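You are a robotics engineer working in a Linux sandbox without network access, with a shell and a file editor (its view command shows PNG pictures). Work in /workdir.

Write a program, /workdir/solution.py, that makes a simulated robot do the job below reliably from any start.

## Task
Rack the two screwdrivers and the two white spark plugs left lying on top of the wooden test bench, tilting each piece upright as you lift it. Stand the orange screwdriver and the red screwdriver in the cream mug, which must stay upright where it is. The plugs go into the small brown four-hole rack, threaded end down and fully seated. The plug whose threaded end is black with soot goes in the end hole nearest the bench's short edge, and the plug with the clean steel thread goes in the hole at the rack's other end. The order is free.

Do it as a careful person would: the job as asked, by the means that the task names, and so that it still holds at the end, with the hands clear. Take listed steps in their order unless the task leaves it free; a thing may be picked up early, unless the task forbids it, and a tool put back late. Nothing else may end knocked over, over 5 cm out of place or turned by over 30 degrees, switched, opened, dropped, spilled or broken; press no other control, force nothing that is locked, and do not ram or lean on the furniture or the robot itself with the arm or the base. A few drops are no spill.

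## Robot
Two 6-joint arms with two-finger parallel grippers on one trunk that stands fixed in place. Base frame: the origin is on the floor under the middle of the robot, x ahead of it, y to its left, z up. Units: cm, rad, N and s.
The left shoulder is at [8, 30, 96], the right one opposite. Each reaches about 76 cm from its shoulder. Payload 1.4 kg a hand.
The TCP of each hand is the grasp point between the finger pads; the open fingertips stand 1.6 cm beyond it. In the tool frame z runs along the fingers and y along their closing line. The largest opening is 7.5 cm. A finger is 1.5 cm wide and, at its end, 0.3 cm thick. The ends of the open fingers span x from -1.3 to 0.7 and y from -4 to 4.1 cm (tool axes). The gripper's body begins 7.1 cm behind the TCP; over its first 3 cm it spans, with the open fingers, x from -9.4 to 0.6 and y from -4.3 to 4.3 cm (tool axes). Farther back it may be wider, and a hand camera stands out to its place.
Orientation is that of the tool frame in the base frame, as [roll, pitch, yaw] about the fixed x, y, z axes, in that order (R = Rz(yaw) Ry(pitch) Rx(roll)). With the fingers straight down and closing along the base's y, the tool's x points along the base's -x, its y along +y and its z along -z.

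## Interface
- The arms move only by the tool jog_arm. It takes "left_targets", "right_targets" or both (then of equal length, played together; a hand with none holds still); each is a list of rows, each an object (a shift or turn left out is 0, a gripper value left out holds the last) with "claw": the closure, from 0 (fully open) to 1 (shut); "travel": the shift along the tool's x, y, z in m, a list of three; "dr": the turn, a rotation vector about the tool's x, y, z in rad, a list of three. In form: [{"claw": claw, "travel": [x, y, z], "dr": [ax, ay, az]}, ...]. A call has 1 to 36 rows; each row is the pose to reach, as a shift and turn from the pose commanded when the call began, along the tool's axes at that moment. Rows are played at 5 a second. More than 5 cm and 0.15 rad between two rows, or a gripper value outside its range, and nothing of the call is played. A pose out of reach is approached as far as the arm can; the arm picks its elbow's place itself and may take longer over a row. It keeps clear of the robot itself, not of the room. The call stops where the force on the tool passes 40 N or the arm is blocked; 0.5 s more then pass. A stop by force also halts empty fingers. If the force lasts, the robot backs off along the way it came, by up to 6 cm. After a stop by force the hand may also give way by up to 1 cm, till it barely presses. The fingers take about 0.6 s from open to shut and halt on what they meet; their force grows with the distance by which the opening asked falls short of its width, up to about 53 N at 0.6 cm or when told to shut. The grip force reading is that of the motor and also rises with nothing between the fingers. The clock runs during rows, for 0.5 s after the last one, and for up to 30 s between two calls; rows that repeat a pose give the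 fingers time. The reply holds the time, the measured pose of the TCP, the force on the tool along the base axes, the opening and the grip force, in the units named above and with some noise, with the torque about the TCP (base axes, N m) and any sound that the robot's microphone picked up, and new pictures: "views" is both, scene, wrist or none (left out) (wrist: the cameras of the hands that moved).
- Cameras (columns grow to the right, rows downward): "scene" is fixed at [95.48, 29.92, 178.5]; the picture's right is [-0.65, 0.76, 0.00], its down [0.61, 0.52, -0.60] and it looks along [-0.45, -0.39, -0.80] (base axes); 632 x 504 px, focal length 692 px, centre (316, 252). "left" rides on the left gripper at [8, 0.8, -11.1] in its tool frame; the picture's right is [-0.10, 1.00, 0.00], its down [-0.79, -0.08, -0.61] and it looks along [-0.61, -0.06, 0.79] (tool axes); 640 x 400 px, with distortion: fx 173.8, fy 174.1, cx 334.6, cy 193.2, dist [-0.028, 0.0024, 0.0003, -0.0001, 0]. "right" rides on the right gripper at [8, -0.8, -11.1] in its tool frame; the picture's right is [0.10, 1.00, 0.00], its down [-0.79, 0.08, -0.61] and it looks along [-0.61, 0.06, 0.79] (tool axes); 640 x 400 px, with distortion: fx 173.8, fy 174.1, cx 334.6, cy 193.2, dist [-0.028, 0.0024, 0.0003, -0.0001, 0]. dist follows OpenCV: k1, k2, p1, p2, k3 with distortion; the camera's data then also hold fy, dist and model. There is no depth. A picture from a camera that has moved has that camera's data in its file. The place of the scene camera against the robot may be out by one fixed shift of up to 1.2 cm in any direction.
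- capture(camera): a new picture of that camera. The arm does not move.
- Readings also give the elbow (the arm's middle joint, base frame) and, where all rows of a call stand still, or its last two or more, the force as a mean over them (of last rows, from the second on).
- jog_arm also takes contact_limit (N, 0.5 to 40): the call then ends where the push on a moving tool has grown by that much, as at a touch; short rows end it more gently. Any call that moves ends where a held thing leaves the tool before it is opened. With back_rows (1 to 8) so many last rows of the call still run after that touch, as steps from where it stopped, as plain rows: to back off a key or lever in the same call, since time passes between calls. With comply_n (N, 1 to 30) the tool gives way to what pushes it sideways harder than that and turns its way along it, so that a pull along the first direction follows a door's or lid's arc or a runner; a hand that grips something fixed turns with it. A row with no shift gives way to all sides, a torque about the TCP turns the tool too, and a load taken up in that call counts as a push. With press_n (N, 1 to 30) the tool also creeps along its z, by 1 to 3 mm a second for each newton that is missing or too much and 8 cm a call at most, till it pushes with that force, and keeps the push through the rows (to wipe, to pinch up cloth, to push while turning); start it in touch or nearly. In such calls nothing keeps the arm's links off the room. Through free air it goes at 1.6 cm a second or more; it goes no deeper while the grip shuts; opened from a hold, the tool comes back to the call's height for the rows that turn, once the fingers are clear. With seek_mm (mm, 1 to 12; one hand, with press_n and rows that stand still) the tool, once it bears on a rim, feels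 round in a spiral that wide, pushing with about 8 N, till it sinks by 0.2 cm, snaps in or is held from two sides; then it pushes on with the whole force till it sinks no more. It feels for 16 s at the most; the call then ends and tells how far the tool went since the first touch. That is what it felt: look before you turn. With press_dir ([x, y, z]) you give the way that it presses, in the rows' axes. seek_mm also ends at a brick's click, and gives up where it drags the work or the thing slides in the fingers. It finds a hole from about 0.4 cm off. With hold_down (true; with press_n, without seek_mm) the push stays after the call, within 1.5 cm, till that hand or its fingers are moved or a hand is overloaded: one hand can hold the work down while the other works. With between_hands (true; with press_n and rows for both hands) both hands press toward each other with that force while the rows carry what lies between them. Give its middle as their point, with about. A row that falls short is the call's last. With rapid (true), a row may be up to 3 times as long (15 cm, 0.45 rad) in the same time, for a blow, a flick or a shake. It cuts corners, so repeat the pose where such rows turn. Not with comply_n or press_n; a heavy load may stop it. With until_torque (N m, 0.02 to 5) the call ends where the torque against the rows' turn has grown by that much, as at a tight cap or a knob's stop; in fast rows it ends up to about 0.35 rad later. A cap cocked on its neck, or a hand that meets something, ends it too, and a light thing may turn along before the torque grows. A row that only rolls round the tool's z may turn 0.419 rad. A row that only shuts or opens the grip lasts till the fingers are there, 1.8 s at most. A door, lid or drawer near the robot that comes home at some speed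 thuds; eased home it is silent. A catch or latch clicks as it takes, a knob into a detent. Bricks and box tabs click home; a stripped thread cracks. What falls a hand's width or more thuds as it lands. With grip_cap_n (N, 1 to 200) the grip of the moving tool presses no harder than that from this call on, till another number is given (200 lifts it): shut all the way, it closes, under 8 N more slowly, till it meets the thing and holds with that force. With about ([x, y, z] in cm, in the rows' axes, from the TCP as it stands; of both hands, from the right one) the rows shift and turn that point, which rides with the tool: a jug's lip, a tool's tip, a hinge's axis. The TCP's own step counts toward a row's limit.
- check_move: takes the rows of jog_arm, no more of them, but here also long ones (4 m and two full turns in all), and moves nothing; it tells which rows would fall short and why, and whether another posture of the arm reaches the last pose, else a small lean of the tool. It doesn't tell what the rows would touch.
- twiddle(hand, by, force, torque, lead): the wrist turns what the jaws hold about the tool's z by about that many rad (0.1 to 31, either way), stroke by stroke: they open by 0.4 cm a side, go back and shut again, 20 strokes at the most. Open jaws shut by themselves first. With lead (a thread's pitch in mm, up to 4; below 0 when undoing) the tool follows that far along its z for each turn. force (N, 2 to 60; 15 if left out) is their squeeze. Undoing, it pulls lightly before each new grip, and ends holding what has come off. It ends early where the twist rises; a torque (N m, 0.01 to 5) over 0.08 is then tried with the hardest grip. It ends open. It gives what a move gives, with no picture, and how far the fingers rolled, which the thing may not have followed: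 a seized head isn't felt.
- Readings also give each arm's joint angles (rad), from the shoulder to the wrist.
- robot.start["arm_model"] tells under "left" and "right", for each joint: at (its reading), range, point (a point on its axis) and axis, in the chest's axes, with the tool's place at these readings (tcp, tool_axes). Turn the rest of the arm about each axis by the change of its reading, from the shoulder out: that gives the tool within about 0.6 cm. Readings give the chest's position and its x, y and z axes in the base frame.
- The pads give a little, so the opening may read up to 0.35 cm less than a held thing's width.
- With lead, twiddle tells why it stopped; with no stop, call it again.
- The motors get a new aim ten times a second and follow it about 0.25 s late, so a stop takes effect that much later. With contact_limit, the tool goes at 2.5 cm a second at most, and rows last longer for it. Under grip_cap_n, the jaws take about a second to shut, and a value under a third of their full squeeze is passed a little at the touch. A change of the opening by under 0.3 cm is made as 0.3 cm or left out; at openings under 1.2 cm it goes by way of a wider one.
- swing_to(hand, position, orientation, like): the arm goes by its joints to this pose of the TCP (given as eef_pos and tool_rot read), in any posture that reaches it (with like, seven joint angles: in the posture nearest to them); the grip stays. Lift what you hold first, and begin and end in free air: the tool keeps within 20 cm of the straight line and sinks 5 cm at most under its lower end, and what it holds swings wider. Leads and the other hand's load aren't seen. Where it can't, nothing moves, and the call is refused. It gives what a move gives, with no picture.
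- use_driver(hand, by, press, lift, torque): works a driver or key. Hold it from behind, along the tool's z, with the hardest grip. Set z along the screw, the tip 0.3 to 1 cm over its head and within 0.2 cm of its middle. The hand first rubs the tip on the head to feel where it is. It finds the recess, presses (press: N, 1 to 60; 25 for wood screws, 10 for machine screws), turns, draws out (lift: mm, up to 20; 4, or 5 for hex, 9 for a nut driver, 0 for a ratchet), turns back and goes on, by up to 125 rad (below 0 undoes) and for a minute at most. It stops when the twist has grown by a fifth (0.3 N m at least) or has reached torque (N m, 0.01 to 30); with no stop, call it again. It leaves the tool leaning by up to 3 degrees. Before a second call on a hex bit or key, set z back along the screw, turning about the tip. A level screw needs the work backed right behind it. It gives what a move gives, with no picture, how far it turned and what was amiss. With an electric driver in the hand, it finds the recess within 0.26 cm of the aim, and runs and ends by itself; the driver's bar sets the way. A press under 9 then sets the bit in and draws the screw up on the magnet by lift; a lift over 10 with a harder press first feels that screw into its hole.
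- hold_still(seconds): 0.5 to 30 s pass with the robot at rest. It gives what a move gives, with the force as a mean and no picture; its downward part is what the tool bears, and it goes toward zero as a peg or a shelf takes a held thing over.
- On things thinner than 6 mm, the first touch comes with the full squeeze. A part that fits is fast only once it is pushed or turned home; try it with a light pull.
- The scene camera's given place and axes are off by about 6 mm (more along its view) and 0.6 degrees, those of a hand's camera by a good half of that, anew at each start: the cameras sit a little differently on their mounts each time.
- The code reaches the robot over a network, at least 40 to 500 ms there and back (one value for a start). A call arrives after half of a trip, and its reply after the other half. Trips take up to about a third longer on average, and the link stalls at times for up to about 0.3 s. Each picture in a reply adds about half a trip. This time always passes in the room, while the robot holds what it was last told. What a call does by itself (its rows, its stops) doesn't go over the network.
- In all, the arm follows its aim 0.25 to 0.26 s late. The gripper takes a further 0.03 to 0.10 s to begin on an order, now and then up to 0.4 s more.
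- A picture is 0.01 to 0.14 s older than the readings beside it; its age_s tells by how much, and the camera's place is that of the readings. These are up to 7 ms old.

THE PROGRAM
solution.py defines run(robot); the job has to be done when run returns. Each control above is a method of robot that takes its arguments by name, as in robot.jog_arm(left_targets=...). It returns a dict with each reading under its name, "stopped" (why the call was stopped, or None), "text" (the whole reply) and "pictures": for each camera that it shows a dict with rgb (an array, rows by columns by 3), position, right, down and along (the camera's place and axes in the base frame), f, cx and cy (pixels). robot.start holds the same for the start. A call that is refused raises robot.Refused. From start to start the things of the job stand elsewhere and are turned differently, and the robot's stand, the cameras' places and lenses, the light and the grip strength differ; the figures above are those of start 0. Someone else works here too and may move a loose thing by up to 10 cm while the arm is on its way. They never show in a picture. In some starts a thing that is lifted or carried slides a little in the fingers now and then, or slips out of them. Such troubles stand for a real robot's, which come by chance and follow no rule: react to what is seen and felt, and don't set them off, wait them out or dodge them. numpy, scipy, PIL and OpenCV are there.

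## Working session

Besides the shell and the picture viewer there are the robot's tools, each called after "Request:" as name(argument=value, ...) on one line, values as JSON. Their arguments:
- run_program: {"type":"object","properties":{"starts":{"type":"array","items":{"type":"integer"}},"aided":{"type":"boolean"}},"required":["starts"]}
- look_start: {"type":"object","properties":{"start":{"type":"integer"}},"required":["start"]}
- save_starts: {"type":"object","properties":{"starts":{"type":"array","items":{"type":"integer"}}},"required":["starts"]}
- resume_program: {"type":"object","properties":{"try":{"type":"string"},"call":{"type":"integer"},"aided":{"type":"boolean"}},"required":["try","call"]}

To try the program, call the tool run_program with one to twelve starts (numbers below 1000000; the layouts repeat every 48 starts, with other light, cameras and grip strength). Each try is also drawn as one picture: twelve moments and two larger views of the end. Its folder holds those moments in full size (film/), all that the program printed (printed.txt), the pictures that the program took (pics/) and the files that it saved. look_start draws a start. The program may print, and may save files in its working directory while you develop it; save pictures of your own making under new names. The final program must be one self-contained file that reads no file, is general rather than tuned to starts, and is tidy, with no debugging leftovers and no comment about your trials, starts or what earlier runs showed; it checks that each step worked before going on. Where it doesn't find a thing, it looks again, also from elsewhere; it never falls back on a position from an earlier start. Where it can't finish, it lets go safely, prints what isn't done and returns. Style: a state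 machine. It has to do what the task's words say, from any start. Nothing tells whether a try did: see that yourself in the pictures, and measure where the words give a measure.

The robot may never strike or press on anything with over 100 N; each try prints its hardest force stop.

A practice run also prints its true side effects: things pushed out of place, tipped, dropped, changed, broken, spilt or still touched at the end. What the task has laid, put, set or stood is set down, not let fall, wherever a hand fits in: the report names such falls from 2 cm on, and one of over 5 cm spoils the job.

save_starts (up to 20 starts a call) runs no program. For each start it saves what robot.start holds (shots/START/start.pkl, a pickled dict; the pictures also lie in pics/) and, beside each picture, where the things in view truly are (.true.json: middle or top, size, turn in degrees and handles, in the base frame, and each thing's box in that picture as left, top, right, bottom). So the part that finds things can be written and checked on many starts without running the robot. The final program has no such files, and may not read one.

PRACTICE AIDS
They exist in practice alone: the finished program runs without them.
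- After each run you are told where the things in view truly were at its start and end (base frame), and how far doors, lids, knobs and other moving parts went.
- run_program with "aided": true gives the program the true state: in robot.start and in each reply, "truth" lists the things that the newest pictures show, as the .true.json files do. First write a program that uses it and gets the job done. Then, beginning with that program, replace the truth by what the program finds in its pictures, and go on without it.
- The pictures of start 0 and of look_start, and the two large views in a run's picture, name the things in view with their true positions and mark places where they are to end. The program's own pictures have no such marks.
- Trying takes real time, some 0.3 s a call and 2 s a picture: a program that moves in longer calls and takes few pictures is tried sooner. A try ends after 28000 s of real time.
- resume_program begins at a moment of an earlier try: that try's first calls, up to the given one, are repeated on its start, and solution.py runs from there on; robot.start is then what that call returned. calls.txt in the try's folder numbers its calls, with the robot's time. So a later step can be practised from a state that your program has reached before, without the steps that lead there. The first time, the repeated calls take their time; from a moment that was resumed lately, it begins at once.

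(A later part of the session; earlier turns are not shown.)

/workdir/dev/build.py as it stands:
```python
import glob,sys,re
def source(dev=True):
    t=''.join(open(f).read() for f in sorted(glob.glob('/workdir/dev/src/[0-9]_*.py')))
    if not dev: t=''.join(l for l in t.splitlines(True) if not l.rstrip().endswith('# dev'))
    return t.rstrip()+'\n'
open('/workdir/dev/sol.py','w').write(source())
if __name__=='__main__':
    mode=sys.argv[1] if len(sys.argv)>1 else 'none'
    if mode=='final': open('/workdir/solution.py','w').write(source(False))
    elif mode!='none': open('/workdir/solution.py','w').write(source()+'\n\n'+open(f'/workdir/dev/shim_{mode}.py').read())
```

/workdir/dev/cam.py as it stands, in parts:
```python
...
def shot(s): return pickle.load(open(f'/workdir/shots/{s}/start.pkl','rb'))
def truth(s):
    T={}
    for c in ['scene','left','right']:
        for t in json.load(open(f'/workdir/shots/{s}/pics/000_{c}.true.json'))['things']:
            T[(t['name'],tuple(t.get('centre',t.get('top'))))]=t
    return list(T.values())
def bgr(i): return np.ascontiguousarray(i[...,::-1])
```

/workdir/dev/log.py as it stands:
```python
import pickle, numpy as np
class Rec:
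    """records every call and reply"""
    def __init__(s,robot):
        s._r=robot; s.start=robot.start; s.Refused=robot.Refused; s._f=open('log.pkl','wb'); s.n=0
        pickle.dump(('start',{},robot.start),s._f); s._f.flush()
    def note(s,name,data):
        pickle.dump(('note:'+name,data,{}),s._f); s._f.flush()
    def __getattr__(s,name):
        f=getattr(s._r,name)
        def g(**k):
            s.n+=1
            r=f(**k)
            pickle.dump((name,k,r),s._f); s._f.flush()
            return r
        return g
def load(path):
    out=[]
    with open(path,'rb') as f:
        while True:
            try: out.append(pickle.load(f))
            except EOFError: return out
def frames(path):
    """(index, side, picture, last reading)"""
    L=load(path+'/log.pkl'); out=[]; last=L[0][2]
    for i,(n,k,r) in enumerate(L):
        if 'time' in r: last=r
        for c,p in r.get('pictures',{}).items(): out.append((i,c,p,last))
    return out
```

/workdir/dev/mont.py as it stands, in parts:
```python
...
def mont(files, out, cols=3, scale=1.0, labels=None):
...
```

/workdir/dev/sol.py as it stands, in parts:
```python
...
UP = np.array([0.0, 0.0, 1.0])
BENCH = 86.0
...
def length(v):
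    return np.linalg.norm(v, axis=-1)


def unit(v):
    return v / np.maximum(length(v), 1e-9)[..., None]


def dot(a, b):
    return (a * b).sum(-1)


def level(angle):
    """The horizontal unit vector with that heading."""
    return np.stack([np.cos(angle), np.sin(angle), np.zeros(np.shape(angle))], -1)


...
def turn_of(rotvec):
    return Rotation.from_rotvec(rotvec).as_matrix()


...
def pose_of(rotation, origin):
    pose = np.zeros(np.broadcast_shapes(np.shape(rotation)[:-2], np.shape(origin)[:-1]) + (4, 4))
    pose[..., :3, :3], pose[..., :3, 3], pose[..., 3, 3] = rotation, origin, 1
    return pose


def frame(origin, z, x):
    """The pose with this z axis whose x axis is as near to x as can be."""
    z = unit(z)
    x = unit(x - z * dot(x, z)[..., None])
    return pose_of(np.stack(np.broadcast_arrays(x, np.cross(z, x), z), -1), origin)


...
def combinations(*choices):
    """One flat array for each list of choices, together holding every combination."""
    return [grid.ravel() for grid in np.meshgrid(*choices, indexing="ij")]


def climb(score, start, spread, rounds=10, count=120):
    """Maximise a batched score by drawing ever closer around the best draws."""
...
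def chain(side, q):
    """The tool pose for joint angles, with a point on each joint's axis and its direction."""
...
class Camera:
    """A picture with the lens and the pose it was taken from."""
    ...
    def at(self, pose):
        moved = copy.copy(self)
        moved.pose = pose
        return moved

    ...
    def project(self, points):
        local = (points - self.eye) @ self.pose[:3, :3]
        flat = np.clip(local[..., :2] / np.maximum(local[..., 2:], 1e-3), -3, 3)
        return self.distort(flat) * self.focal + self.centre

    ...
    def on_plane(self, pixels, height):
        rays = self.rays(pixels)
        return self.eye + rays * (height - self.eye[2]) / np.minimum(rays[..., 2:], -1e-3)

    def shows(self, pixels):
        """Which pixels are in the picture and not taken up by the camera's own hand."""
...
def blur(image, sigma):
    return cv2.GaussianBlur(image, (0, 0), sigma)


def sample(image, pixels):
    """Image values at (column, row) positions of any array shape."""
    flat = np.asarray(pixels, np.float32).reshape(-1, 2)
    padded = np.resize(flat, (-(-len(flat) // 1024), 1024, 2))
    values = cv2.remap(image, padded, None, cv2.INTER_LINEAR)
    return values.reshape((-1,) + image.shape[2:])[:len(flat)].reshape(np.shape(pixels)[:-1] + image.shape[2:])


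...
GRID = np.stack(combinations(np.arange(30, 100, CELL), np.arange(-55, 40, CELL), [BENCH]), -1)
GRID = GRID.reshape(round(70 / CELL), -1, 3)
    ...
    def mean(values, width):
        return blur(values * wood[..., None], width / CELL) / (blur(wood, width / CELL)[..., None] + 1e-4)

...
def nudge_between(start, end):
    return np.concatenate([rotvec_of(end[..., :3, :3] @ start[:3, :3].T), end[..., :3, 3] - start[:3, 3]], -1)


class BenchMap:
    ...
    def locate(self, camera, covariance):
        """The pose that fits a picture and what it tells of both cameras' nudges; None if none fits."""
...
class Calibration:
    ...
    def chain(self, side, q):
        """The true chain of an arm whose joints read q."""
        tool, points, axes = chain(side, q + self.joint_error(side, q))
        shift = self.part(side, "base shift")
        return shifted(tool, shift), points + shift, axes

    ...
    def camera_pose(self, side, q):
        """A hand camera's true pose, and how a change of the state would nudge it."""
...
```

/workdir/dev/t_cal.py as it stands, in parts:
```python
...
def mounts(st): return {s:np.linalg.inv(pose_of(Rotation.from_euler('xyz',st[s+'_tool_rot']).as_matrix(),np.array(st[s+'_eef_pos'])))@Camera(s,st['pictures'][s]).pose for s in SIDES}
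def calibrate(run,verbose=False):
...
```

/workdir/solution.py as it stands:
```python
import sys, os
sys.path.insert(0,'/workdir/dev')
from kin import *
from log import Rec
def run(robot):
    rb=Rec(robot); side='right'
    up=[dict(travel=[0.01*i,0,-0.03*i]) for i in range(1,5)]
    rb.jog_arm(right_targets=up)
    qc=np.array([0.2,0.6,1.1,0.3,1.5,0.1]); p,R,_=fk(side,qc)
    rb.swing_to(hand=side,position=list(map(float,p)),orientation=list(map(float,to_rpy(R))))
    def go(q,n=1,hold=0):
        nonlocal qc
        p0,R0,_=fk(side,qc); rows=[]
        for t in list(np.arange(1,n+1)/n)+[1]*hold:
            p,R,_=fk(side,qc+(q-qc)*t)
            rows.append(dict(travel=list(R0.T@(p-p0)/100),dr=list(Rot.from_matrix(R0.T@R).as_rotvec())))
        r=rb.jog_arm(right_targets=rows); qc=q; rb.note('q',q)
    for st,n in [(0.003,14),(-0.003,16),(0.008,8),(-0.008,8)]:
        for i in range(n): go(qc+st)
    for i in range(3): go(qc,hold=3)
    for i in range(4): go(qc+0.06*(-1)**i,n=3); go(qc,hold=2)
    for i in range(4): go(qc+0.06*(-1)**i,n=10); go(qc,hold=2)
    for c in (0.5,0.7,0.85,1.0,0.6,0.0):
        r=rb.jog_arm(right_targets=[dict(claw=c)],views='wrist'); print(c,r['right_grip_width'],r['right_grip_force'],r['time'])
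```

View /workdir/dev/m1.png

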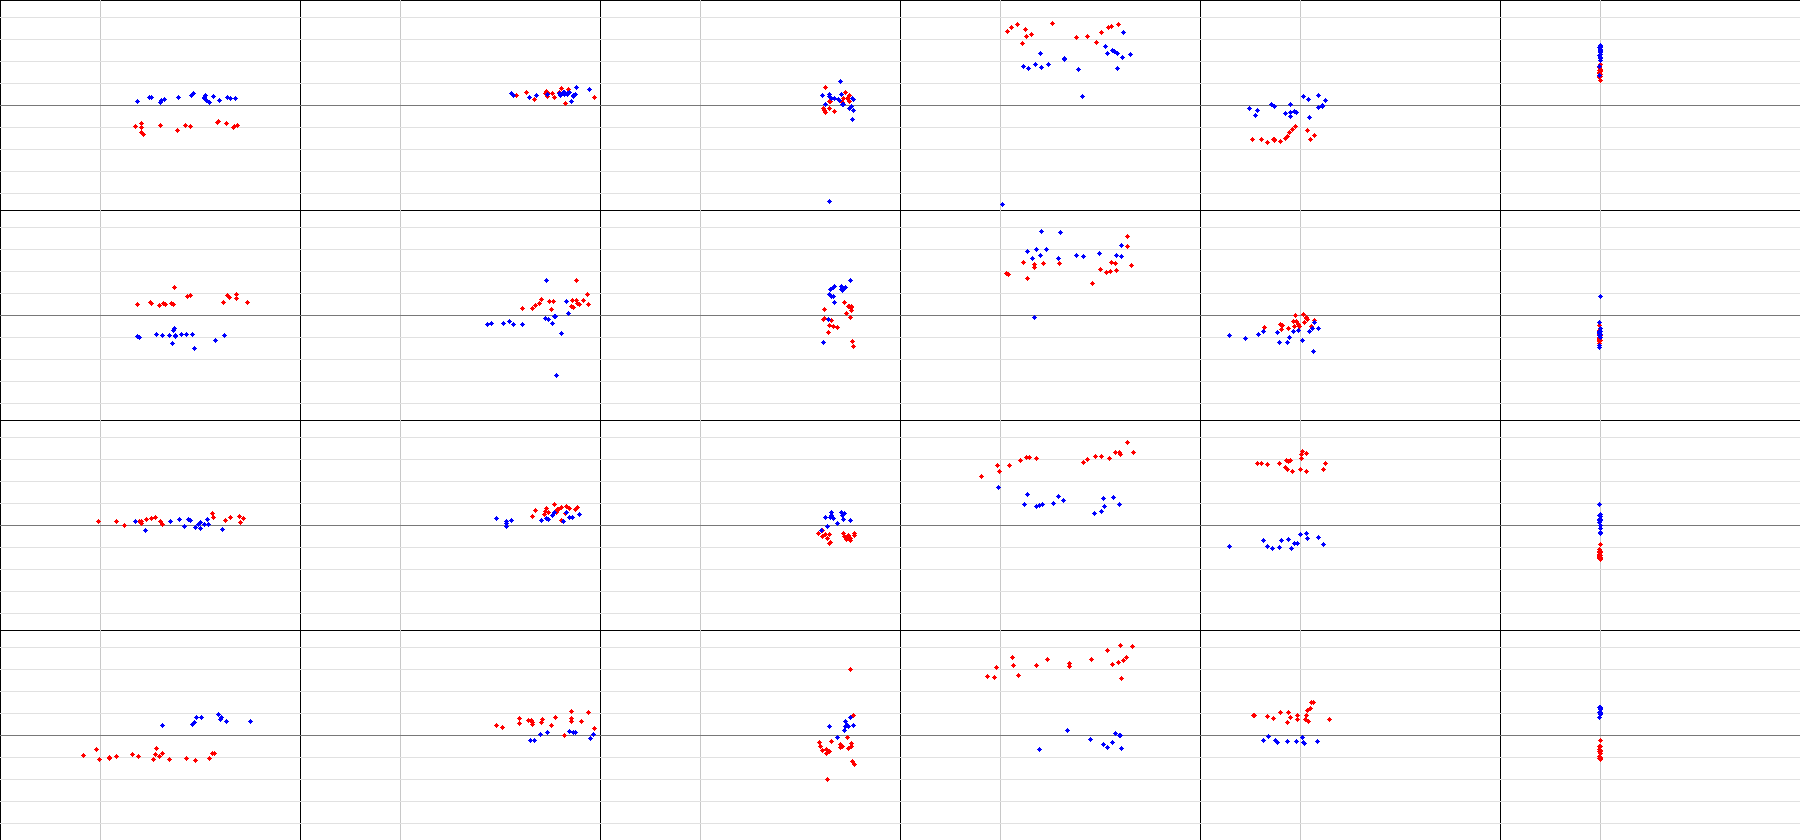

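```bash
cd /workdir/dev; python - <<'E'
from t_cal import *
import pickle
D=pickle.load(open('jerr.pkl','rb'))
for run,rows in D.items():
    L=load('../runs/'+run+'/log.pkl'); M=mounts(L[0][2])
    for s,i,q,ld,e,dq,age in rows:
        if abs(dq).max()>.018:
            r=L[i][2]; c=Camera(s,r['pictures'][s]); d=nudge_between(chain(s,q)[0]@M[s],c.pose)
            print(run,s,i,[x[0] for x in L[i-2:i+1]],'dq',np.degrees(dq),'age',age,'pose-vs-reading',np.degrees(d[:3]),d[3:])
            for j in (i-2,i-1,i):
                r=L[j][2]
                if 'time' in r: print('     ',r['time'],r[s+'_eef_pos'],r[s+'_force'],r[s+'_joint angles'],r['stopped'],L[j][1].get('position'))
E
```

```text
004_start0 left 121 ['swing_to', 'hold_still', 'capture'] dq [-0.23 -0.3   0.88 -1.72 -0.37 -1.06] age 0.093 pose-vs-reading [ 0.1  -0.04 -0.12] [-0.06 -0.03  0.08]
      103.9 [57.64, 1.71, 105.28] [-9.8, 12.2, -5.3] [0.728, 0.817, 0.0, 0.785, 0.658, 2.632, 0.632] None [57.72516216589504, 1.5693222427304256, 105.0]
      105.0 [57.72, 1.69, 105.45] [-4.3, 4.2, -1.5] [0.728, 0.826, 0.0, 0.766, 0.667, 2.639, 0.635] None None
004_start3 right 13 ['swing_to', 'hold_still', 'capture'] dq [ 0.58  0.91 -1.27  0.64  0.36  0.48] age 0.034 pose-vs-reading [ 0.07  0.04 -0.03] [-0.04  0.02  0.03]
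      14.1 [64.64, 2.41, 107.37] [13.0, 5.1, 4.9] [0.476, 0.787, 0.0, 0.852, 0.246, 1.449, -0.037] None [63.78086542822851, 3.5625304235452795, 108.06087631370431]
      15.4 [63.95, 3.62, 107.32] [6.4, 4.7, 2.3] [0.497, 0.789, 0.0, 0.852, 0.244, 1.445, -0.037] None None
004_start3 right 40 ['swing_to', 'hold_still', 'capture'] dq [ 0.21  0.21 -1.07  1.11  0.1  -0.2 ] age 0.022 pose-vs-reading [ 0.03 -0.03 -0.03] [-0.04 -0.02  0.06]
      46.2 [65.25, 6.21, 104.37] [-3.5, -5.5, -3.2] [0.581, 0.946, 0.0, 0.675, 0.274, 1.719, 0.049] None [64.13727877080956, 7.61963460860109, 106.39450714976635]
      47.8 [64.35, 7.74, 104.6] [0.9, 0.0, -3.0] [0.604, 0.946, 0.0, 0.672, 0.274, 1.707, 0.044] None None
004_start3 left 80 ['swing_to', 'hold_still', 'capture'] dq [-0.6  -2.5   3.99 -2.81 -1.   -0.57] age 0.015 pose-vs-reading [-0.03 -0.02 -0.06] [-0.    0.05  0.04]
      95.3 [42.85, 1.14, 95.82] [-5.1, 3.3, -2.1] [0.627, 0.726, 0.0, 0.913, 1.23, 1.393, -0.272] None [42.71891449878355, 1.1733597688115616, 95.73392588737897]
      96.7 [42.81, 1.1, 95.83] [-4.0, 2.0, -1.8] [0.628, 0.726, 0.0, 0.913, 1.23, 1.393, -0.272] None None
004_start3 left 83 ['swing_to', 'hold_still', 'capture'] dq [ 0.02  1.84 -2.45  2.36  0.18  1.66] age 0.035 pose-vs-reading [ 0.17  0.14 -0.01] [-0.01 -0.    0.05]
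      99.0 [49.41, 16.93, 99.48] [-0.2, -0.7, 0.5] [0.579, 0.653, 0.0, 1.103, 1.36, 2.67, 1.518] None [49.5, 17.0, 100.02891610805882]
      100.4 [49.41, 16.9, 99.47] [3.2, -3.5, 0.1] [0.579, 0.653, 0.0, 1.103, 1.36, 2.669, 1.522] None None
004_start3 left 89 ['swing_to', 'hold_still', 'capture'] dq [ 0.    0.85 -1.38  1.09  0.07  0.18] age 0.041 pose-vs-reading [-0.1  -0.05 -0.05] [-0.02 -0.    0.08]
      106.5 [42.59, -3.64, 97.09] [-1.5, 0.8, 0.6] [0.826, 0.85, 0.0, 0.667, 1.293, 1.871, 0.19] None [42.4606178671712, -3.694442344841825, 96.60818856208738]
      107.8 [42.59, -3.71, 96.87] [1.7, -1.4, 1.5] [0.827, 0.852, 0.0, 0.674, 1.288, 1.871, 0.19] None None
004_start26 right 23 ['swing_to', 'hold_still', 'capture'] dq [-0.11 -0.51  3.6  -0.13  0.24  0.21] age 0.049 pose-vs-reading [ 0.04 -0.07 -0.14] [-0.03 -0.02  0.13]
      24.3 [76.28, -19.25, 107.18] [-3.5, -0.1, -0.9] [0.061, 1.045, 0.0, 0.511, 0.197, 1.152, -0.089] None [76.31650739746426, -18.805942171037977, 105.1526121716458]
      25.6 [76.18, -19.07, 105.85] [-14.3, -1.2, -2.9] [0.063, 1.065, 0.0, 0.497, 0.23, 1.145, -0.094] None None
004_start26 right 26 ['swing_to', 'hold_still', 'capture'] dq [ 0.3   0.   -1.38 -0.31 -0.16  0.21] age 0.045 pose-vs-reading [ 0.06  0.23 -0.02] [-0.11  0.04 -0.05]
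      27.9 [41.85, -32.82, 95.51] [4.7, 0.3, 1.1] [-0.019, 0.183, 0.0, 1.721, 1.129, 1.941, 1.883] None [42.04561702550208, -33.04853241233478, 95.92432609258148]
      29.2 [42.34, -32.9, 95.95] [7.3, 0.8, 2.0] [-0.021, 0.175, 0.0, 1.717, 1.114, 1.941, 1.885] None None
004_start26 right 41 ['swing_to', 'hold_still', 'capture'] dq [ 0.06 -0.72  1.5  -1.05  0.61  0.5 ] age 0.029 pose-vs-reading [ 0.    0.11 -0.07] [-0.05 -0.02 -0.04]
      43.4 [66.05, -8.76, 105.61] [5.3, 1.7, 2.0] [0.215, 0.658, 0.0, 1.185, 0.017, 1.03, -0.155] None [66.02993618999567, -8.441914694217578, 105.0]
      44.7 [66.04, -8.72, 105.57] [-3.9, -0.6, 0.0] [0.215, 0.658, 0.0, 1.185, 0.017, 1.031, -0.155] None None
```

```bash
cd /workdir/dev; python - <<'E'
from t_cal import *
from cam import truth,bgr; from mont import mont
ims=[]
for run,ii in [('004_start26',26),('004_start3',80),('004_start3',83)]:
    C,cams,sc=calibrate(run)
    i,s,p,l=[f for f in frames('../runs/'+run) if f[0]==ii][0]
    q=np.delete(l[s+'_joint angles'],2); C.state[C.index[s,'play']]=0
    e,J=C.camera_pose(s,q); f=C.map.locate(Camera(s,p).at(e),np.diag([.02]*3+[.6]*3)**2); print(C.map.last,np.sqrt(np.diag(np.linalg.inv(f[1][:6,:6])))*([57.3]*3+[1]*3),nudge_between(e,f[0])*([57.3]*3+[1]*3))
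    ims.append(bgr(p['rgb']))
    for pose in (e,f[0]):
        c=Camera(s,p).at(pose); U,V=np.meshgrid(np.arange(640),np.arange(400)); P=c.on_plane(np.dstack([U,V]),BENCH)
        a=sample(sc.rgb,sc.project(P)).mean(2); b=c.rgb.mean(2)
        n=lambda x:(np.log(x+9)-blur(np.log(x+9),12))*500+128
        ims.append(np.clip(np.dstack([n(a),n(a),n(b)]),0,255).astype(np.uint8))
mont(ims,'m1.png',3,0.9)
E
```

```text
  scene [-0.24  0.24 -0.51] [-1.11 -1.79 -0.12] sd [0.09 0.08 0.25 0.49 0.41 0.33] [ 0.17 -0.03  0.05] [-0.15  0.07 -0.03]
  scene [-0.15  0.22 -0.93] [-1.81 -2.15 -0.38] sd [0.04 0.04 0.2  0.33 0.32 0.16] [ 0.25  0.06 -0.02] [-0.21 -0.01  0.06]
004_start26 23 of 30 rms [0.2  0.51 0.24] [0.19 0.16 0.23]
(np.float64(0.7377660129866814), np.float64(18.74872811964859)) [0.58 0.28 0.24 0.16 0.18 0.23] [ 0.11 -1.76  0.12  0.57  0.19  0.78]
  scene [0.55 0.05 0.22] [-1.02 -0.27 -0.51] sd [0.16 0.15 0.26 0.38 0.44 0.51] [-0.03 -0.09  0.01] [0.05 0.1  0.02]
  scene [0.55 0.07 0.23] [-0.79 -0.09 -0.19] sd [0.07 0.07 0.21 0.23 0.34 0.2 ] [-0.04 -0.04  0.06] [0.06 0.04 0.  ]
004_start3 28 of 36 rms [0.21 0.17 0.29] [0.11 0.16 0.12]
(np.float64(0.47877869465476375), np.float64(12.929255315968195)) [0.26 0.16 0.14 0.09 0.09 0.14] [-1.58 -0.76 -0.17 -0.24  0.63 -0.27]
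  scene [0.55 0.05 0.22] [-1.02 -0.27 -0.51] sd [0.16 0.15 0.26 0.38 0.44 0.51] [-0.03 -0.09  0.01] [0.05 0.1  0.02]
  scene [0.55 0.07 0.23] [-0.79 -0.09 -0.19] sd [0.07 0.07 0.21 0.23 0.34 0.2 ] [-0.04 -0.04  0.06] [0.06 0.04 0.  ]
004_start3 28 of 36 rms [0.21 0.17 0.29] [0.11 0.16 0.12]
(np.float64(0.46730224989062175), np.float64(12.090902304707305)) [0.21 0.19 0.27 0.13 0.14 0.12] [ 0.42  0.18  0.87  0.37 -0.33 -0.17]
```

View /workdir/dev/m1.png

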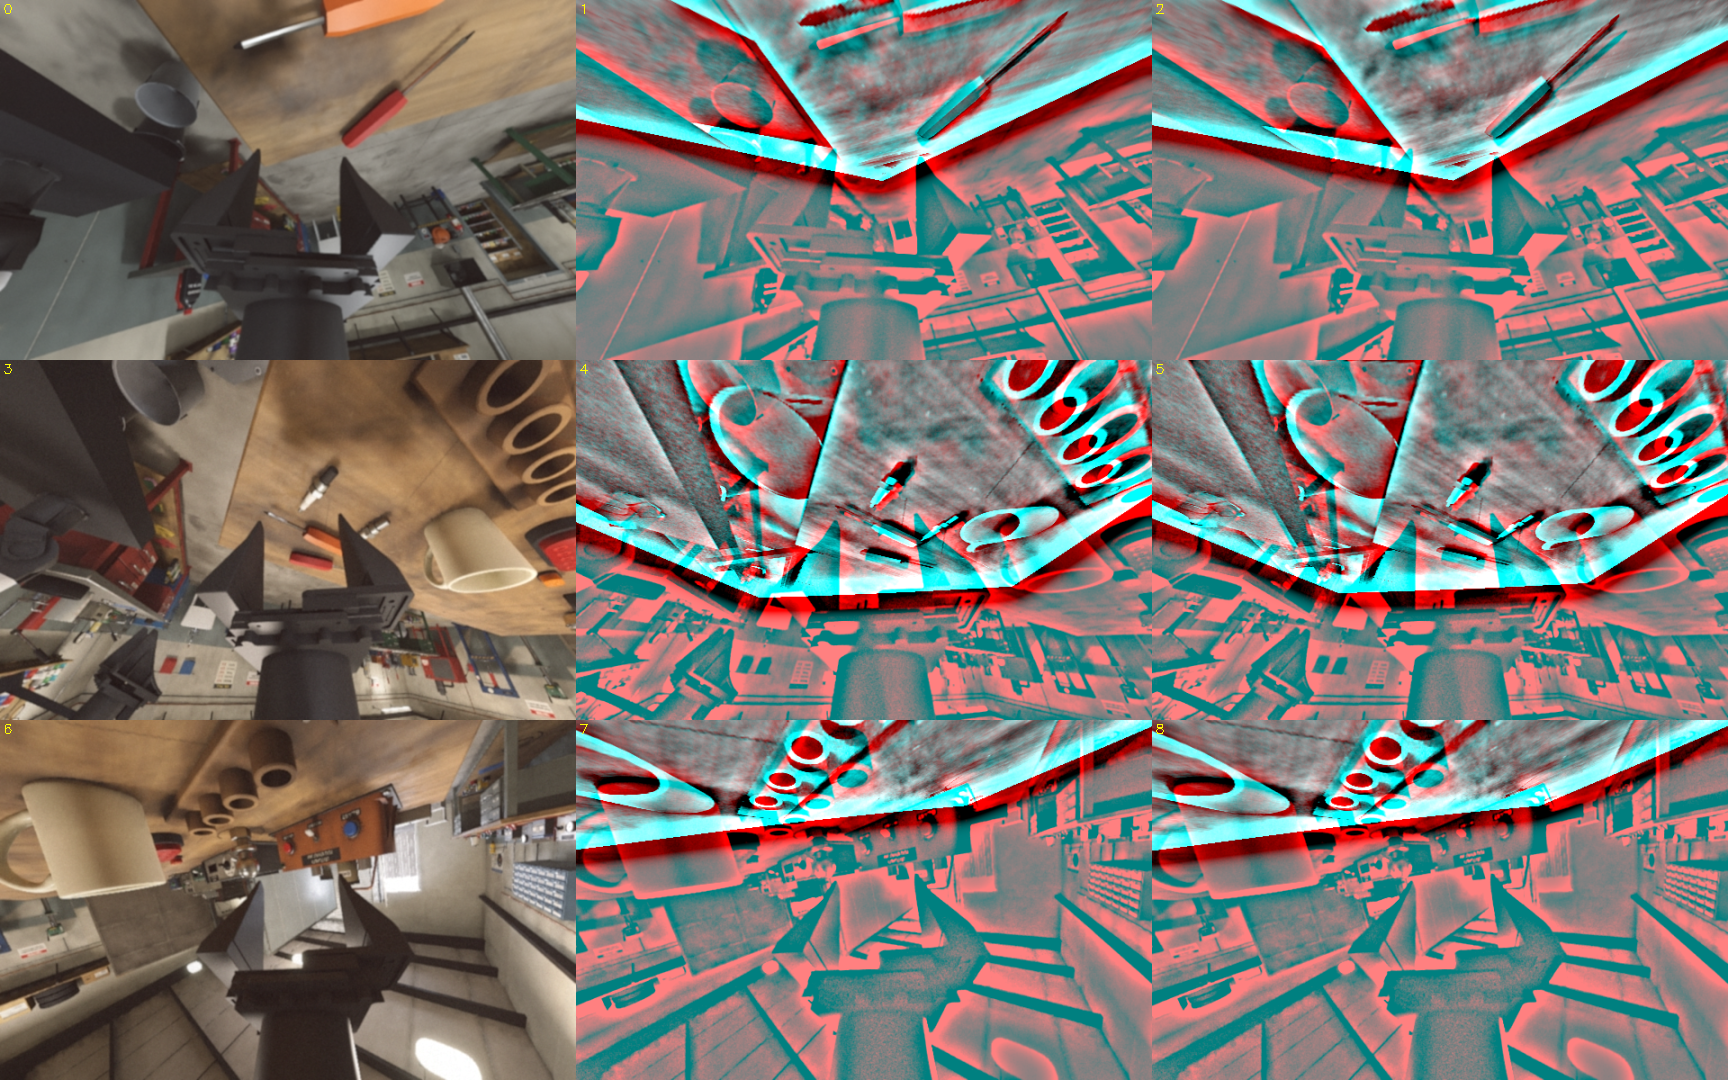

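```bash
cd /workdir/dev; cat > col.py <<'E'
import build
from sol import *
from cam import truth,bgr,shot; from mont import mont
ims=[]
for s in range(36):
    c=Camera('scene',shot(s)['pictures']['scene']); T=truth(s)
    f=[t for t in T if t['name']=='fouled spark plug'][0]['centre']
    X,Y=np.meshgrid(np.arange(-12,48,.2)+f[0],np.arange(22,-28,-.2)+f[1])
    ims.append(bgr(np.clip(sample(c.rgb,c.project(np.dstack([X,Y,X*0+87]))),0,255).astype(np.uint8)))
mont(ims[:30],'m1.png',6,1,[str(i) for i in range(36)])
E
python col.py
```

```text
(no output)
```

View /workdir/dev/m1.png

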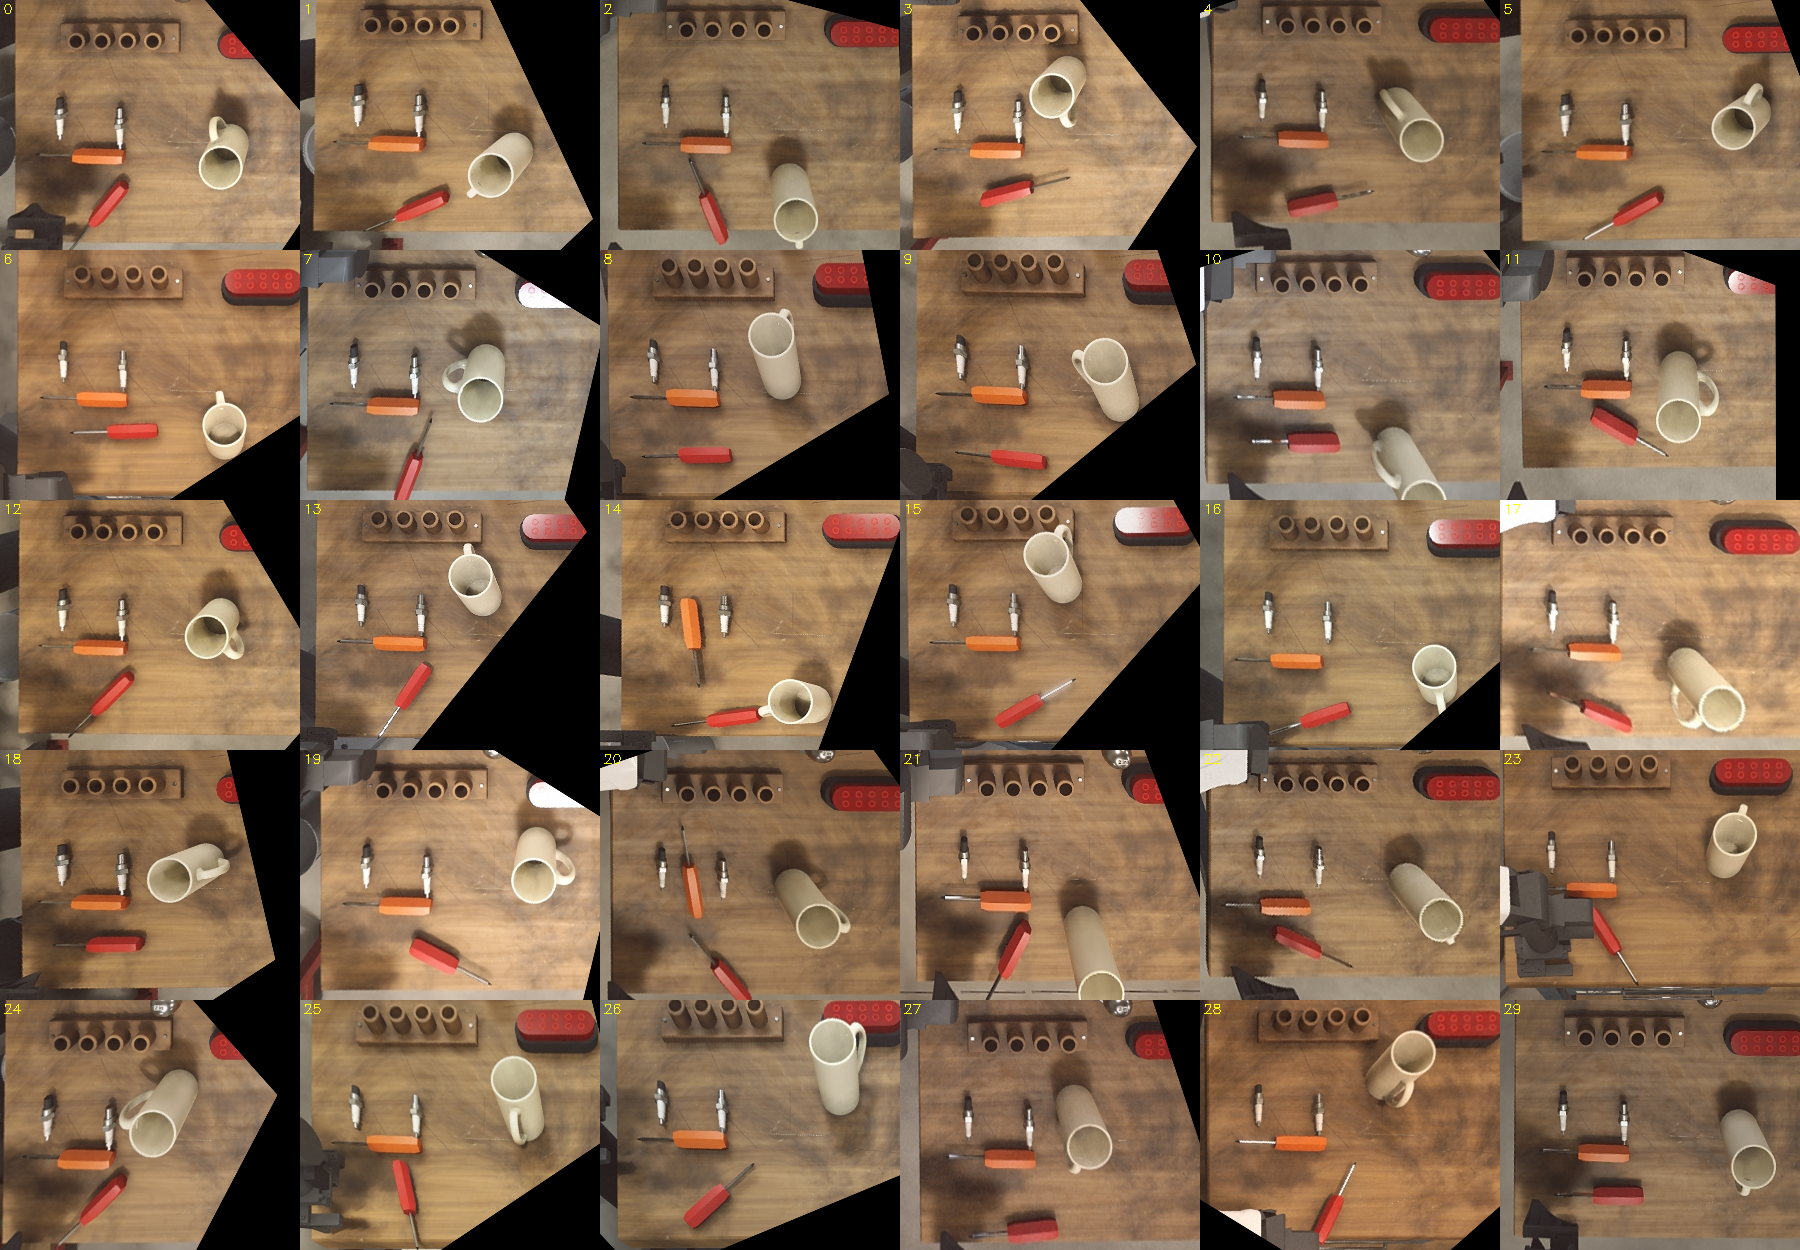

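```bash
cd /workdir/dev; cat > src/3_find.py <<'E'
# ----------------------------------------------------------------------------------------------
# Finding things in pictures
# ----------------------------------------------------------------------------------------------

RED, ORANGE, WHITE, METAL, CREAM = range(5)


def ramp(value, none, full):
    return np.clip((value - none) / (full - none), 0, 1)


def wood_colour(cameras):
    """The bench top's colour as this camera renders it, from pictures whose pose is known."""
    middle = GRID[75:225:3, 150:350:3]
    colours = np.concatenate([sample(camera.rgb, camera.project(middle))[camera.shows(camera.project(middle))]
                              for camera in cameras])
    return np.median(colours, 0)


class View:
    """A placed camera's picture, read against the wood's colour, and the spheres that may block it."""

    def __init__(self, camera, wood, blockers=np.zeros((0, 4))):
        self.camera, self.blockers = camera, blockers
        self.shade = (camera.rgb / wood.mean()).astype(np.float32)
        self.logs = np.log((blur(camera.rgb, 0.6) + 8) / (wood + 8)).astype(np.float32)
        red, green, blue = np.moveaxis(self.logs, -1, 0)
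        warm, yellow = red - green, green - blue
        pale = -(warm + yellow) / np.log((wood[0] + 8) / (wood[2] + 8))
        self.looks = np.dstack([
            ramp(warm, 0.2, 0.5) * ramp(yellow, 0.05, -0.1),
            ramp(warm, 0.1, 0.28) * ramp(yellow, -0.08, 0.08) * ramp(red, -0.7, -0.3),
            ramp(pale, 0.3, 0.6) * ramp(blue, 0.35, 0.8),
            ramp(pale, 0.15, 0.55),
            ramp(warm, -0.04, -0.14) * ramp(blue, -0.4, 0.1)]).astype(np.float32)

    def pixel_size(self, points):
        return length(points - self.camera.eye) / self.camera.focal[0]

    def clear(self, points):
        """Which of these points the camera can see."""
        sight = points - self.camera.eye
        centres = self.blockers[:, :3] - self.camera.eye
        along = np.minimum(unit(sight) @ centres.T, length(sight)[..., None])
        miss = dot(centres, centres) - 2 * along * (unit(sight) @ centres.T) + along ** 2
        ahead = unit(sight) @ self.camera.pose[:3, 2] > 0.35
        return ahead & self.camera.shows(self.camera.project(points)) & (miss > self.blockers[:, 3] ** 2).all(-1)


class Shape:
    """A round thing along z from its lower end: parts of (from, to, radius, radius, look, weight)."""

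    def __init__(self, parts, step):
        self.parts = parts
        limbs, ends = [], []
        for i, (low, high, first, last, look, weight) in enumerate(parts):
            count = max(2, round((high - low) / step))
            for share, side in itertools.product((np.arange(count) + 0.5) / count, (-1, 1)):
                radius = first + share * (last - first)
                limbs.append((low + share * (high - low), radius, radius, side * np.pi / 2, 0, look, weight))
            below = parts[i - 1][3] if i else 0
            above = parts[i + 1][2] if i + 1 < len(parts) else 0
            for height, radius, other, outward in ((low, first, below, -1), (high, last, above, 1)):
                for angle in (-0.6, 0, 0.6) if other < radius or look == WHITE else ():
                    ends.append((height, radius, other, angle, outward, look, weight))
        self.height, self.radius, self.other, self.angle, self.outward, look, self.weight = np.array(limbs + ends).T
        self.look = look.astype(int)

    def outline(self, poses, eye):
        """Points on the edges that an eye sees, and the directions that lead out of each part there."""
        axis = poses[:, None, :3, 2]
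        centres = poses[:, None, :3, 3] + self.height[:, None] * axis
        toward = unit(eye - centres)
        tilt = dot(toward, axis)
        side = unit(np.cross(axis, toward))
        facing = tilt * self.outward > 0
        radius = np.where(facing == (self.other < self.radius), self.radius, np.maximum(self.radius, self.other))
        front = np.where(facing & (self.other < self.radius), -1, 1) * np.cos(self.angle)
        points = centres + radius[..., None] * (front[..., None] * np.cross(side, axis)
                                                + np.sin(self.angle)[:, None] * side)
        lengthwise = self.outward[:, None] * unit(axis - tilt[..., None] * toward)
        return points, np.where(self.outward[:, None] == 0, np.sign(self.angle)[:, None] * side, lengthwise)

    def evidence(self, view, poses, reach):
        """For each pose and edge point: how the looks change across it, and how sharp an edge it is."""
        points, normals = self.outline(poses, view.camera.eye)
        reach = np.maximum(reach, 1.1 * view.pixel_size(points))
        inner = view.camera.project(points - normals * np.minimum(reach, self.radius)[..., None])
        outer = view.camera.project(points + normals * reach[..., None])
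        looks = (sample(view.looks, inner) - sample(view.looks, outer))[:, np.arange(len(self.look)), self.look]
        return looks, np.log1p(length(sample(view.shade, inner) - sample(view.shade, outer)) / 0.2)

    def visible(self, view, pose):
        return self.weight * view.clear(self.outline(pose[None], view.camera.eye)[0][0])


PLUG = Shape([(0.0, 1.9, 0.7, 0.7, METAL, 1.0), (1.9, 3.0, 0.9, 0.9, METAL, 1.0), (3.0, 4.1, 1.08, 1.08, METAL, 0.6),
              (4.1, 7.5, 0.72, 0.5, WHITE, 1.3), (7.5, 8.5, 0.3, 0.3, METAL, 0.5)], 0.5)
DRIVERS = {look: Shape([(0.0, 7.0, 0.25, 0.3, METAL, 0.6), (7.0, 17.0, 1.4, 1.4, look, 1.0)], 1.1)
           for look in (RED, ORANGE)}
MUG_RADIUS, MUG_HEIGHT, MUG_BORE, MUG_FLOOR = 3.9, 9.5, 3.5, 1.0
MUG = Shape([(0.0, MUG_HEIGHT, MUG_RADIUS, MUG_RADIUS, CREAM, 1.0)], 1.3)


def varied(pose, pivot, steps):
    """A thing's pose after shifts along its own axes and tilts about a point on its z axis."""
    turns = turn_of(np.c_[steps[:, 3:], np.zeros(len(steps))])
    return pose @ pose_of(turns, steps[:, :3] + pivot * (UP - turns[..., 2]))


def fit(shape, views, pose, pivot, spread, reaches=(0.4, 0.0), trust=0.02):
    """The pose near this one that the views bear out best, and how well they do (0 to 1)."""
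    spread = np.array(spread, float)
    free = np.flatnonzero(spread)
    views = [(view, shape.visible(view, pose)) for view in views]
    views = [(view, seen / shape.weight.sum()) for view, seen in views if seen.sum() > 0.25 * shape.weight.sum()]
    if not views:
        return pose, 0.0

    def poses_for(draws):
        return varied(pose, pivot, draws @ np.diag(spread)[free])

    def score(draws):
        total = -trust * dot(draws, draws)
        for view, weight in views:
            looks, edges = shape.evidence(view, poses_for(draws), reach)
            total = total + (looks * (2.0 if reach else 0.5) + edges) @ weight
        return total

    best = np.zeros(len(free))
    for stage, reach in enumerate(reaches):
        best, _ = climb(score, best, np.full(len(free), 0.3 if stage else 1.0), rounds=7, count=96)
    found = poses_for(best[None])
    return found[0], max(shape.evidence(view, found, 0.3)[0][0] @ weight / max(weight.sum(), 0.6)
                         for view, weight in views)


E
cat > t_col.py <<'E'
import build,pickle
from sol import *
from cam import truth,bgr,shot; from mont import mont
from geo import mk,D
np.set_printoptions(suppress=True,linewidth=200,precision=2)
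def tpose(t):
    c=np.array(t['centre'],float); n=t['name']; yaw=np.radians(t['yaw'])
    if 'plug' in n: a=level(yaw+np.pi/2); return frame(c+a*4.1,-a,-UP)
    if 'screw' in n: a=level(yaw+np.pi/2); return frame(c+a*8.5,-a,-UP)
    c=c-1.85*level(yaw); c[2]=BENCH; return frame(c,UP,level(yaw))
def draw(view,shape,pose,size=150):
    P,N=shape.outline(pose[None],view.camera.eye); px=view.camera.project(P[0]); lo=px.min(0)-8; k=size/(px.max(0)+8-lo).max()
    U,V=np.meshgrid(np.arange(size),np.arange(size)); im=bgr(np.clip(cv2.remap(view.camera.rgb,(np.dstack([U,V])/k+lo).astype(np.float32),None,cv2.INTER_CUBIC),0,255).astype(np.uint8))
    for p in (px-lo)*k: cv2.circle(im,tuple(np.round(p).astype(int)),1,(0,255,0),-1)
    return im
if __name__=='__main__':
  st={}; ims=[];lab=[]
  for s in range(36):
    c=Camera('scene',shot(s)['pictures']['scene']); w=wood_colour([c]); v=View(c,w)
    for t in truth(s):
        n=t['name']
        if n not in('fouled spark plug','spare spark plug','short screwdriver','mug'): continue
        p=tpose(t)
        if 'plug' in n: sh=PLUG; f,q=fit(sh,[v],p,5,(0,1,1,.05,0),(.8,.4,0))
        elif n=='mug': sh=MUG; f,q=fit(sh,[v],p,0,(1,1,0,0,0),(.8,.4,0))
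        else:
            (f,q),k=max(((fit(DRIVERS[k],[v],p,12,(0,1,1,.05,0),(.8,.4,0)),k) for k in DRIVERS),key=lambda x:x[0][1]); sh=DRIVERS[k]; n=['red','orange'][k]
        st.setdefault(n+' q',[]).append([q,length(f[:3,3]-p[:3,3])])
        if s%6==1 or q<.3: ims.append(draw(v,sh,f)); lab.append('%d %.2f'%(s,q))
        for i,(lo,hi,r0,r1,look,_) in enumerate(sh.parts):
            S,T=combinations(np.linspace(lo+.3,hi-.3,6),np.linspace(-.6,.6,5)*min(r0,r1)); ce=f[:3,3]+S[:,None]*f[:3,2]; P=ce+T[:,None]*unit(np.cross(f[:3,2],c.eye-ce))
            L=sample(v.logs,c.project(P)); wa=L[:,0]-L[:,1]; ye=L[:,1]-L[:,2]
            st.setdefault(n+str(i),[]).append(np.median(np.c_[wa,ye,-(wa+ye)/np.log((w[0]+8)/(w[2]+8)),L[:,0],L[:,2]],0))
    st.setdefault('wood',[]).append(np.r_[-np.diff(np.log(w+8)),w])
  for k,a in sorted(st.items()): print(k,*np.percentile(a,[0,10,50,90,100],axis=0).T)
  mont(ims,'m1.png',10,1.2,lab)
E
time python t_col.py
```

```text
fouled spark plug q [0.42 0.51 0.6  0.66 0.68] [0.43 0.63 1.32 2.25 2.87]
fouled spark plug0 [-0.15 -0.14 -0.1  -0.06 -0.04] [-0.27 -0.24 -0.21 -0.17 -0.16] [0.42 0.47 0.56 0.71 0.82] [-0.83 -0.81 -0.72 -0.64 -0.6 ] [-0.6  -0.54 -0.41 -0.29 -0.26]
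fouled spark plug1 [-0.22 -0.2  -0.16 -0.1  -0.08] [-0.25 -0.24 -0.19 -0.15 -0.13] [0.43 0.54 0.65 0.75 0.86] [-0.77 -0.67 -0.2  -0.03  0.12] [-0.55 -0.41  0.15  0.39  0.51]
fouled spark plug2 [-0.22 -0.2  -0.17 -0.14 -0.11] [-0.26 -0.23 -0.19 -0.14 -0.11] [0.49 0.58 0.67 0.8  0.99] [-0.23 -0.17 -0.04  0.11  0.2 ] [0.05 0.15 0.32 0.5  0.61]
fouled spark plug3 [-0.3  -0.22 -0.2  -0.17 -0.16] [-0.31 -0.3  -0.24 -0.18 -0.17] [0.66 0.72 0.84 0.94 1.05] [0.26 0.32 0.41 0.49 0.52] [0.71 0.75 0.87 0.91 0.96]
fouled spark plug4 [-0.22 -0.19 -0.14 -0.1  -0.02] [-0.31 -0.26 -0.15 -0.12  0.  ] [0.04 0.37 0.61 0.84 0.91] [-0.32 -0.17  0.1   0.29  0.36] [-0.31 -0.01  0.39  0.7   0.77]
mug q [0.14 0.41 0.7  0.85 0.9 ] [0.19 0.47 1.29 2.45 2.85]
mug0 [-0.18 -0.17 -0.13 -0.11 -0.07] [-0.16 -0.14 -0.08 -0.03  0.  ] [0.19 0.25 0.43 0.55 0.57] [-0.57 -0.07  0.13  0.26  0.34] [-0.48  0.04  0.36  0.53  0.6 ]
orange q [0.35 0.49 0.66 0.78 0.86] [0.27 0.61 1.21 2.37 3.39]
orange0 [-0.28 -0.13 -0.07 -0.03  0.02] [-0.28 -0.16 -0.1  -0.05 -0.04] [0.05 0.15 0.3  0.59 0.81] [-0.64 -0.56 -0.34 -0.19  0.42] [-0.58 -0.49 -0.19  0.03  0.98]
orange1 [0.23 0.28 0.35 0.43 0.45] [0.09 0.18 0.3  0.39 0.44] [-2.22 -1.57 -1.18 -0.93 -0.59] [0.07 0.12 0.26 0.4  0.47] [-0.64 -0.58 -0.46 -0.27  0.13]
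red q [0.31 0.57 0.7  0.83 0.89] [0.18 0.54 1.19 2.51 3.11]
red0 [-0.28 -0.2  -0.1  -0.03  0.07] [-0.34 -0.26 -0.15 -0.06  0.02] [-0.12  0.2   0.46  0.78  0.94] [-0.72 -0.46 -0.13  0.35  0.4 ] [-0.64 -0.39  0.03  0.81  0.94]
red1 [0.49 0.57 0.68 0.75 0.8 ] [-0.2  -0.17 -0.16 -0.13 -0.12] [-1.59 -1.24 -1.   -0.79 -0.65] [-0.09  0.01  0.23  0.3   0.33] [-0.78 -0.59 -0.37 -0.18 -0.1 ]
spare spark plug q [0.41 0.44 0.55 0.62 0.72] [0.27 0.51 1.33 2.22 2.66]
spare spark plug0 [-0.2  -0.19 -0.16 -0.09 -0.07] [-0.25 -0.23 -0.2  -0.13 -0.1 ] [0.35 0.45 0.67 0.79 0.89] [-0.49 -0.29 -0.12  0.06  0.18] [-0.3  -0.01  0.24  0.47  0.55]
spare spark plug1 [-0.22 -0.21 -0.18 -0.13 -0.09] [-0.28 -0.24 -0.2  -0.13 -0.1 ] [0.39 0.54 0.69 0.82 0.9 ] [-0.45 -0.33 -0.11  0.11  0.4 ] [-0.27 -0.08  0.3   0.53  0.81]
spare spark plug2 [-0.22 -0.21 -0.18 -0.14 -0.12] [-0.25 -0.22 -0.2  -0.14 -0.1 ] [0.42 0.55 0.7  0.83 1.01] [-0.3  -0.16 -0.03  0.19  0.25] [-0.02  0.14  0.35  0.58  0.7 ]
spare spark plug3 [-0.3  -0.23 -0.2  -0.17 -0.16] [-0.31 -0.29 -0.23 -0.18 -0.17] [0.66 0.73 0.85 0.93 1.07] [0.26 0.32 0.41 0.5  0.52] [0.69 0.76 0.86 0.93 0.96]
spare spark plug4 [-0.24 -0.21 -0.14  0.01  0.12] [-0.35 -0.3  -0.17 -0.06  0.03] [-0.3   0.09  0.63  0.9   0.95] [-0.23 -0.11  0.14  0.33  0.37] [-0.12  0.    0.36  0.75  0.83]
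wood [0.15 0.2  0.24 0.28 0.34] [0.18 0.23 0.28 0.35 0.38] [121.34 132.84 151.78 178.34 192.33] [ 95.99 102.1  119.54 135.23 153.39] [ 68.8   73.4   86.66 103.97 116.49]
real	0m12.516s
user	0m12.390s
sys	0m0.244s
```

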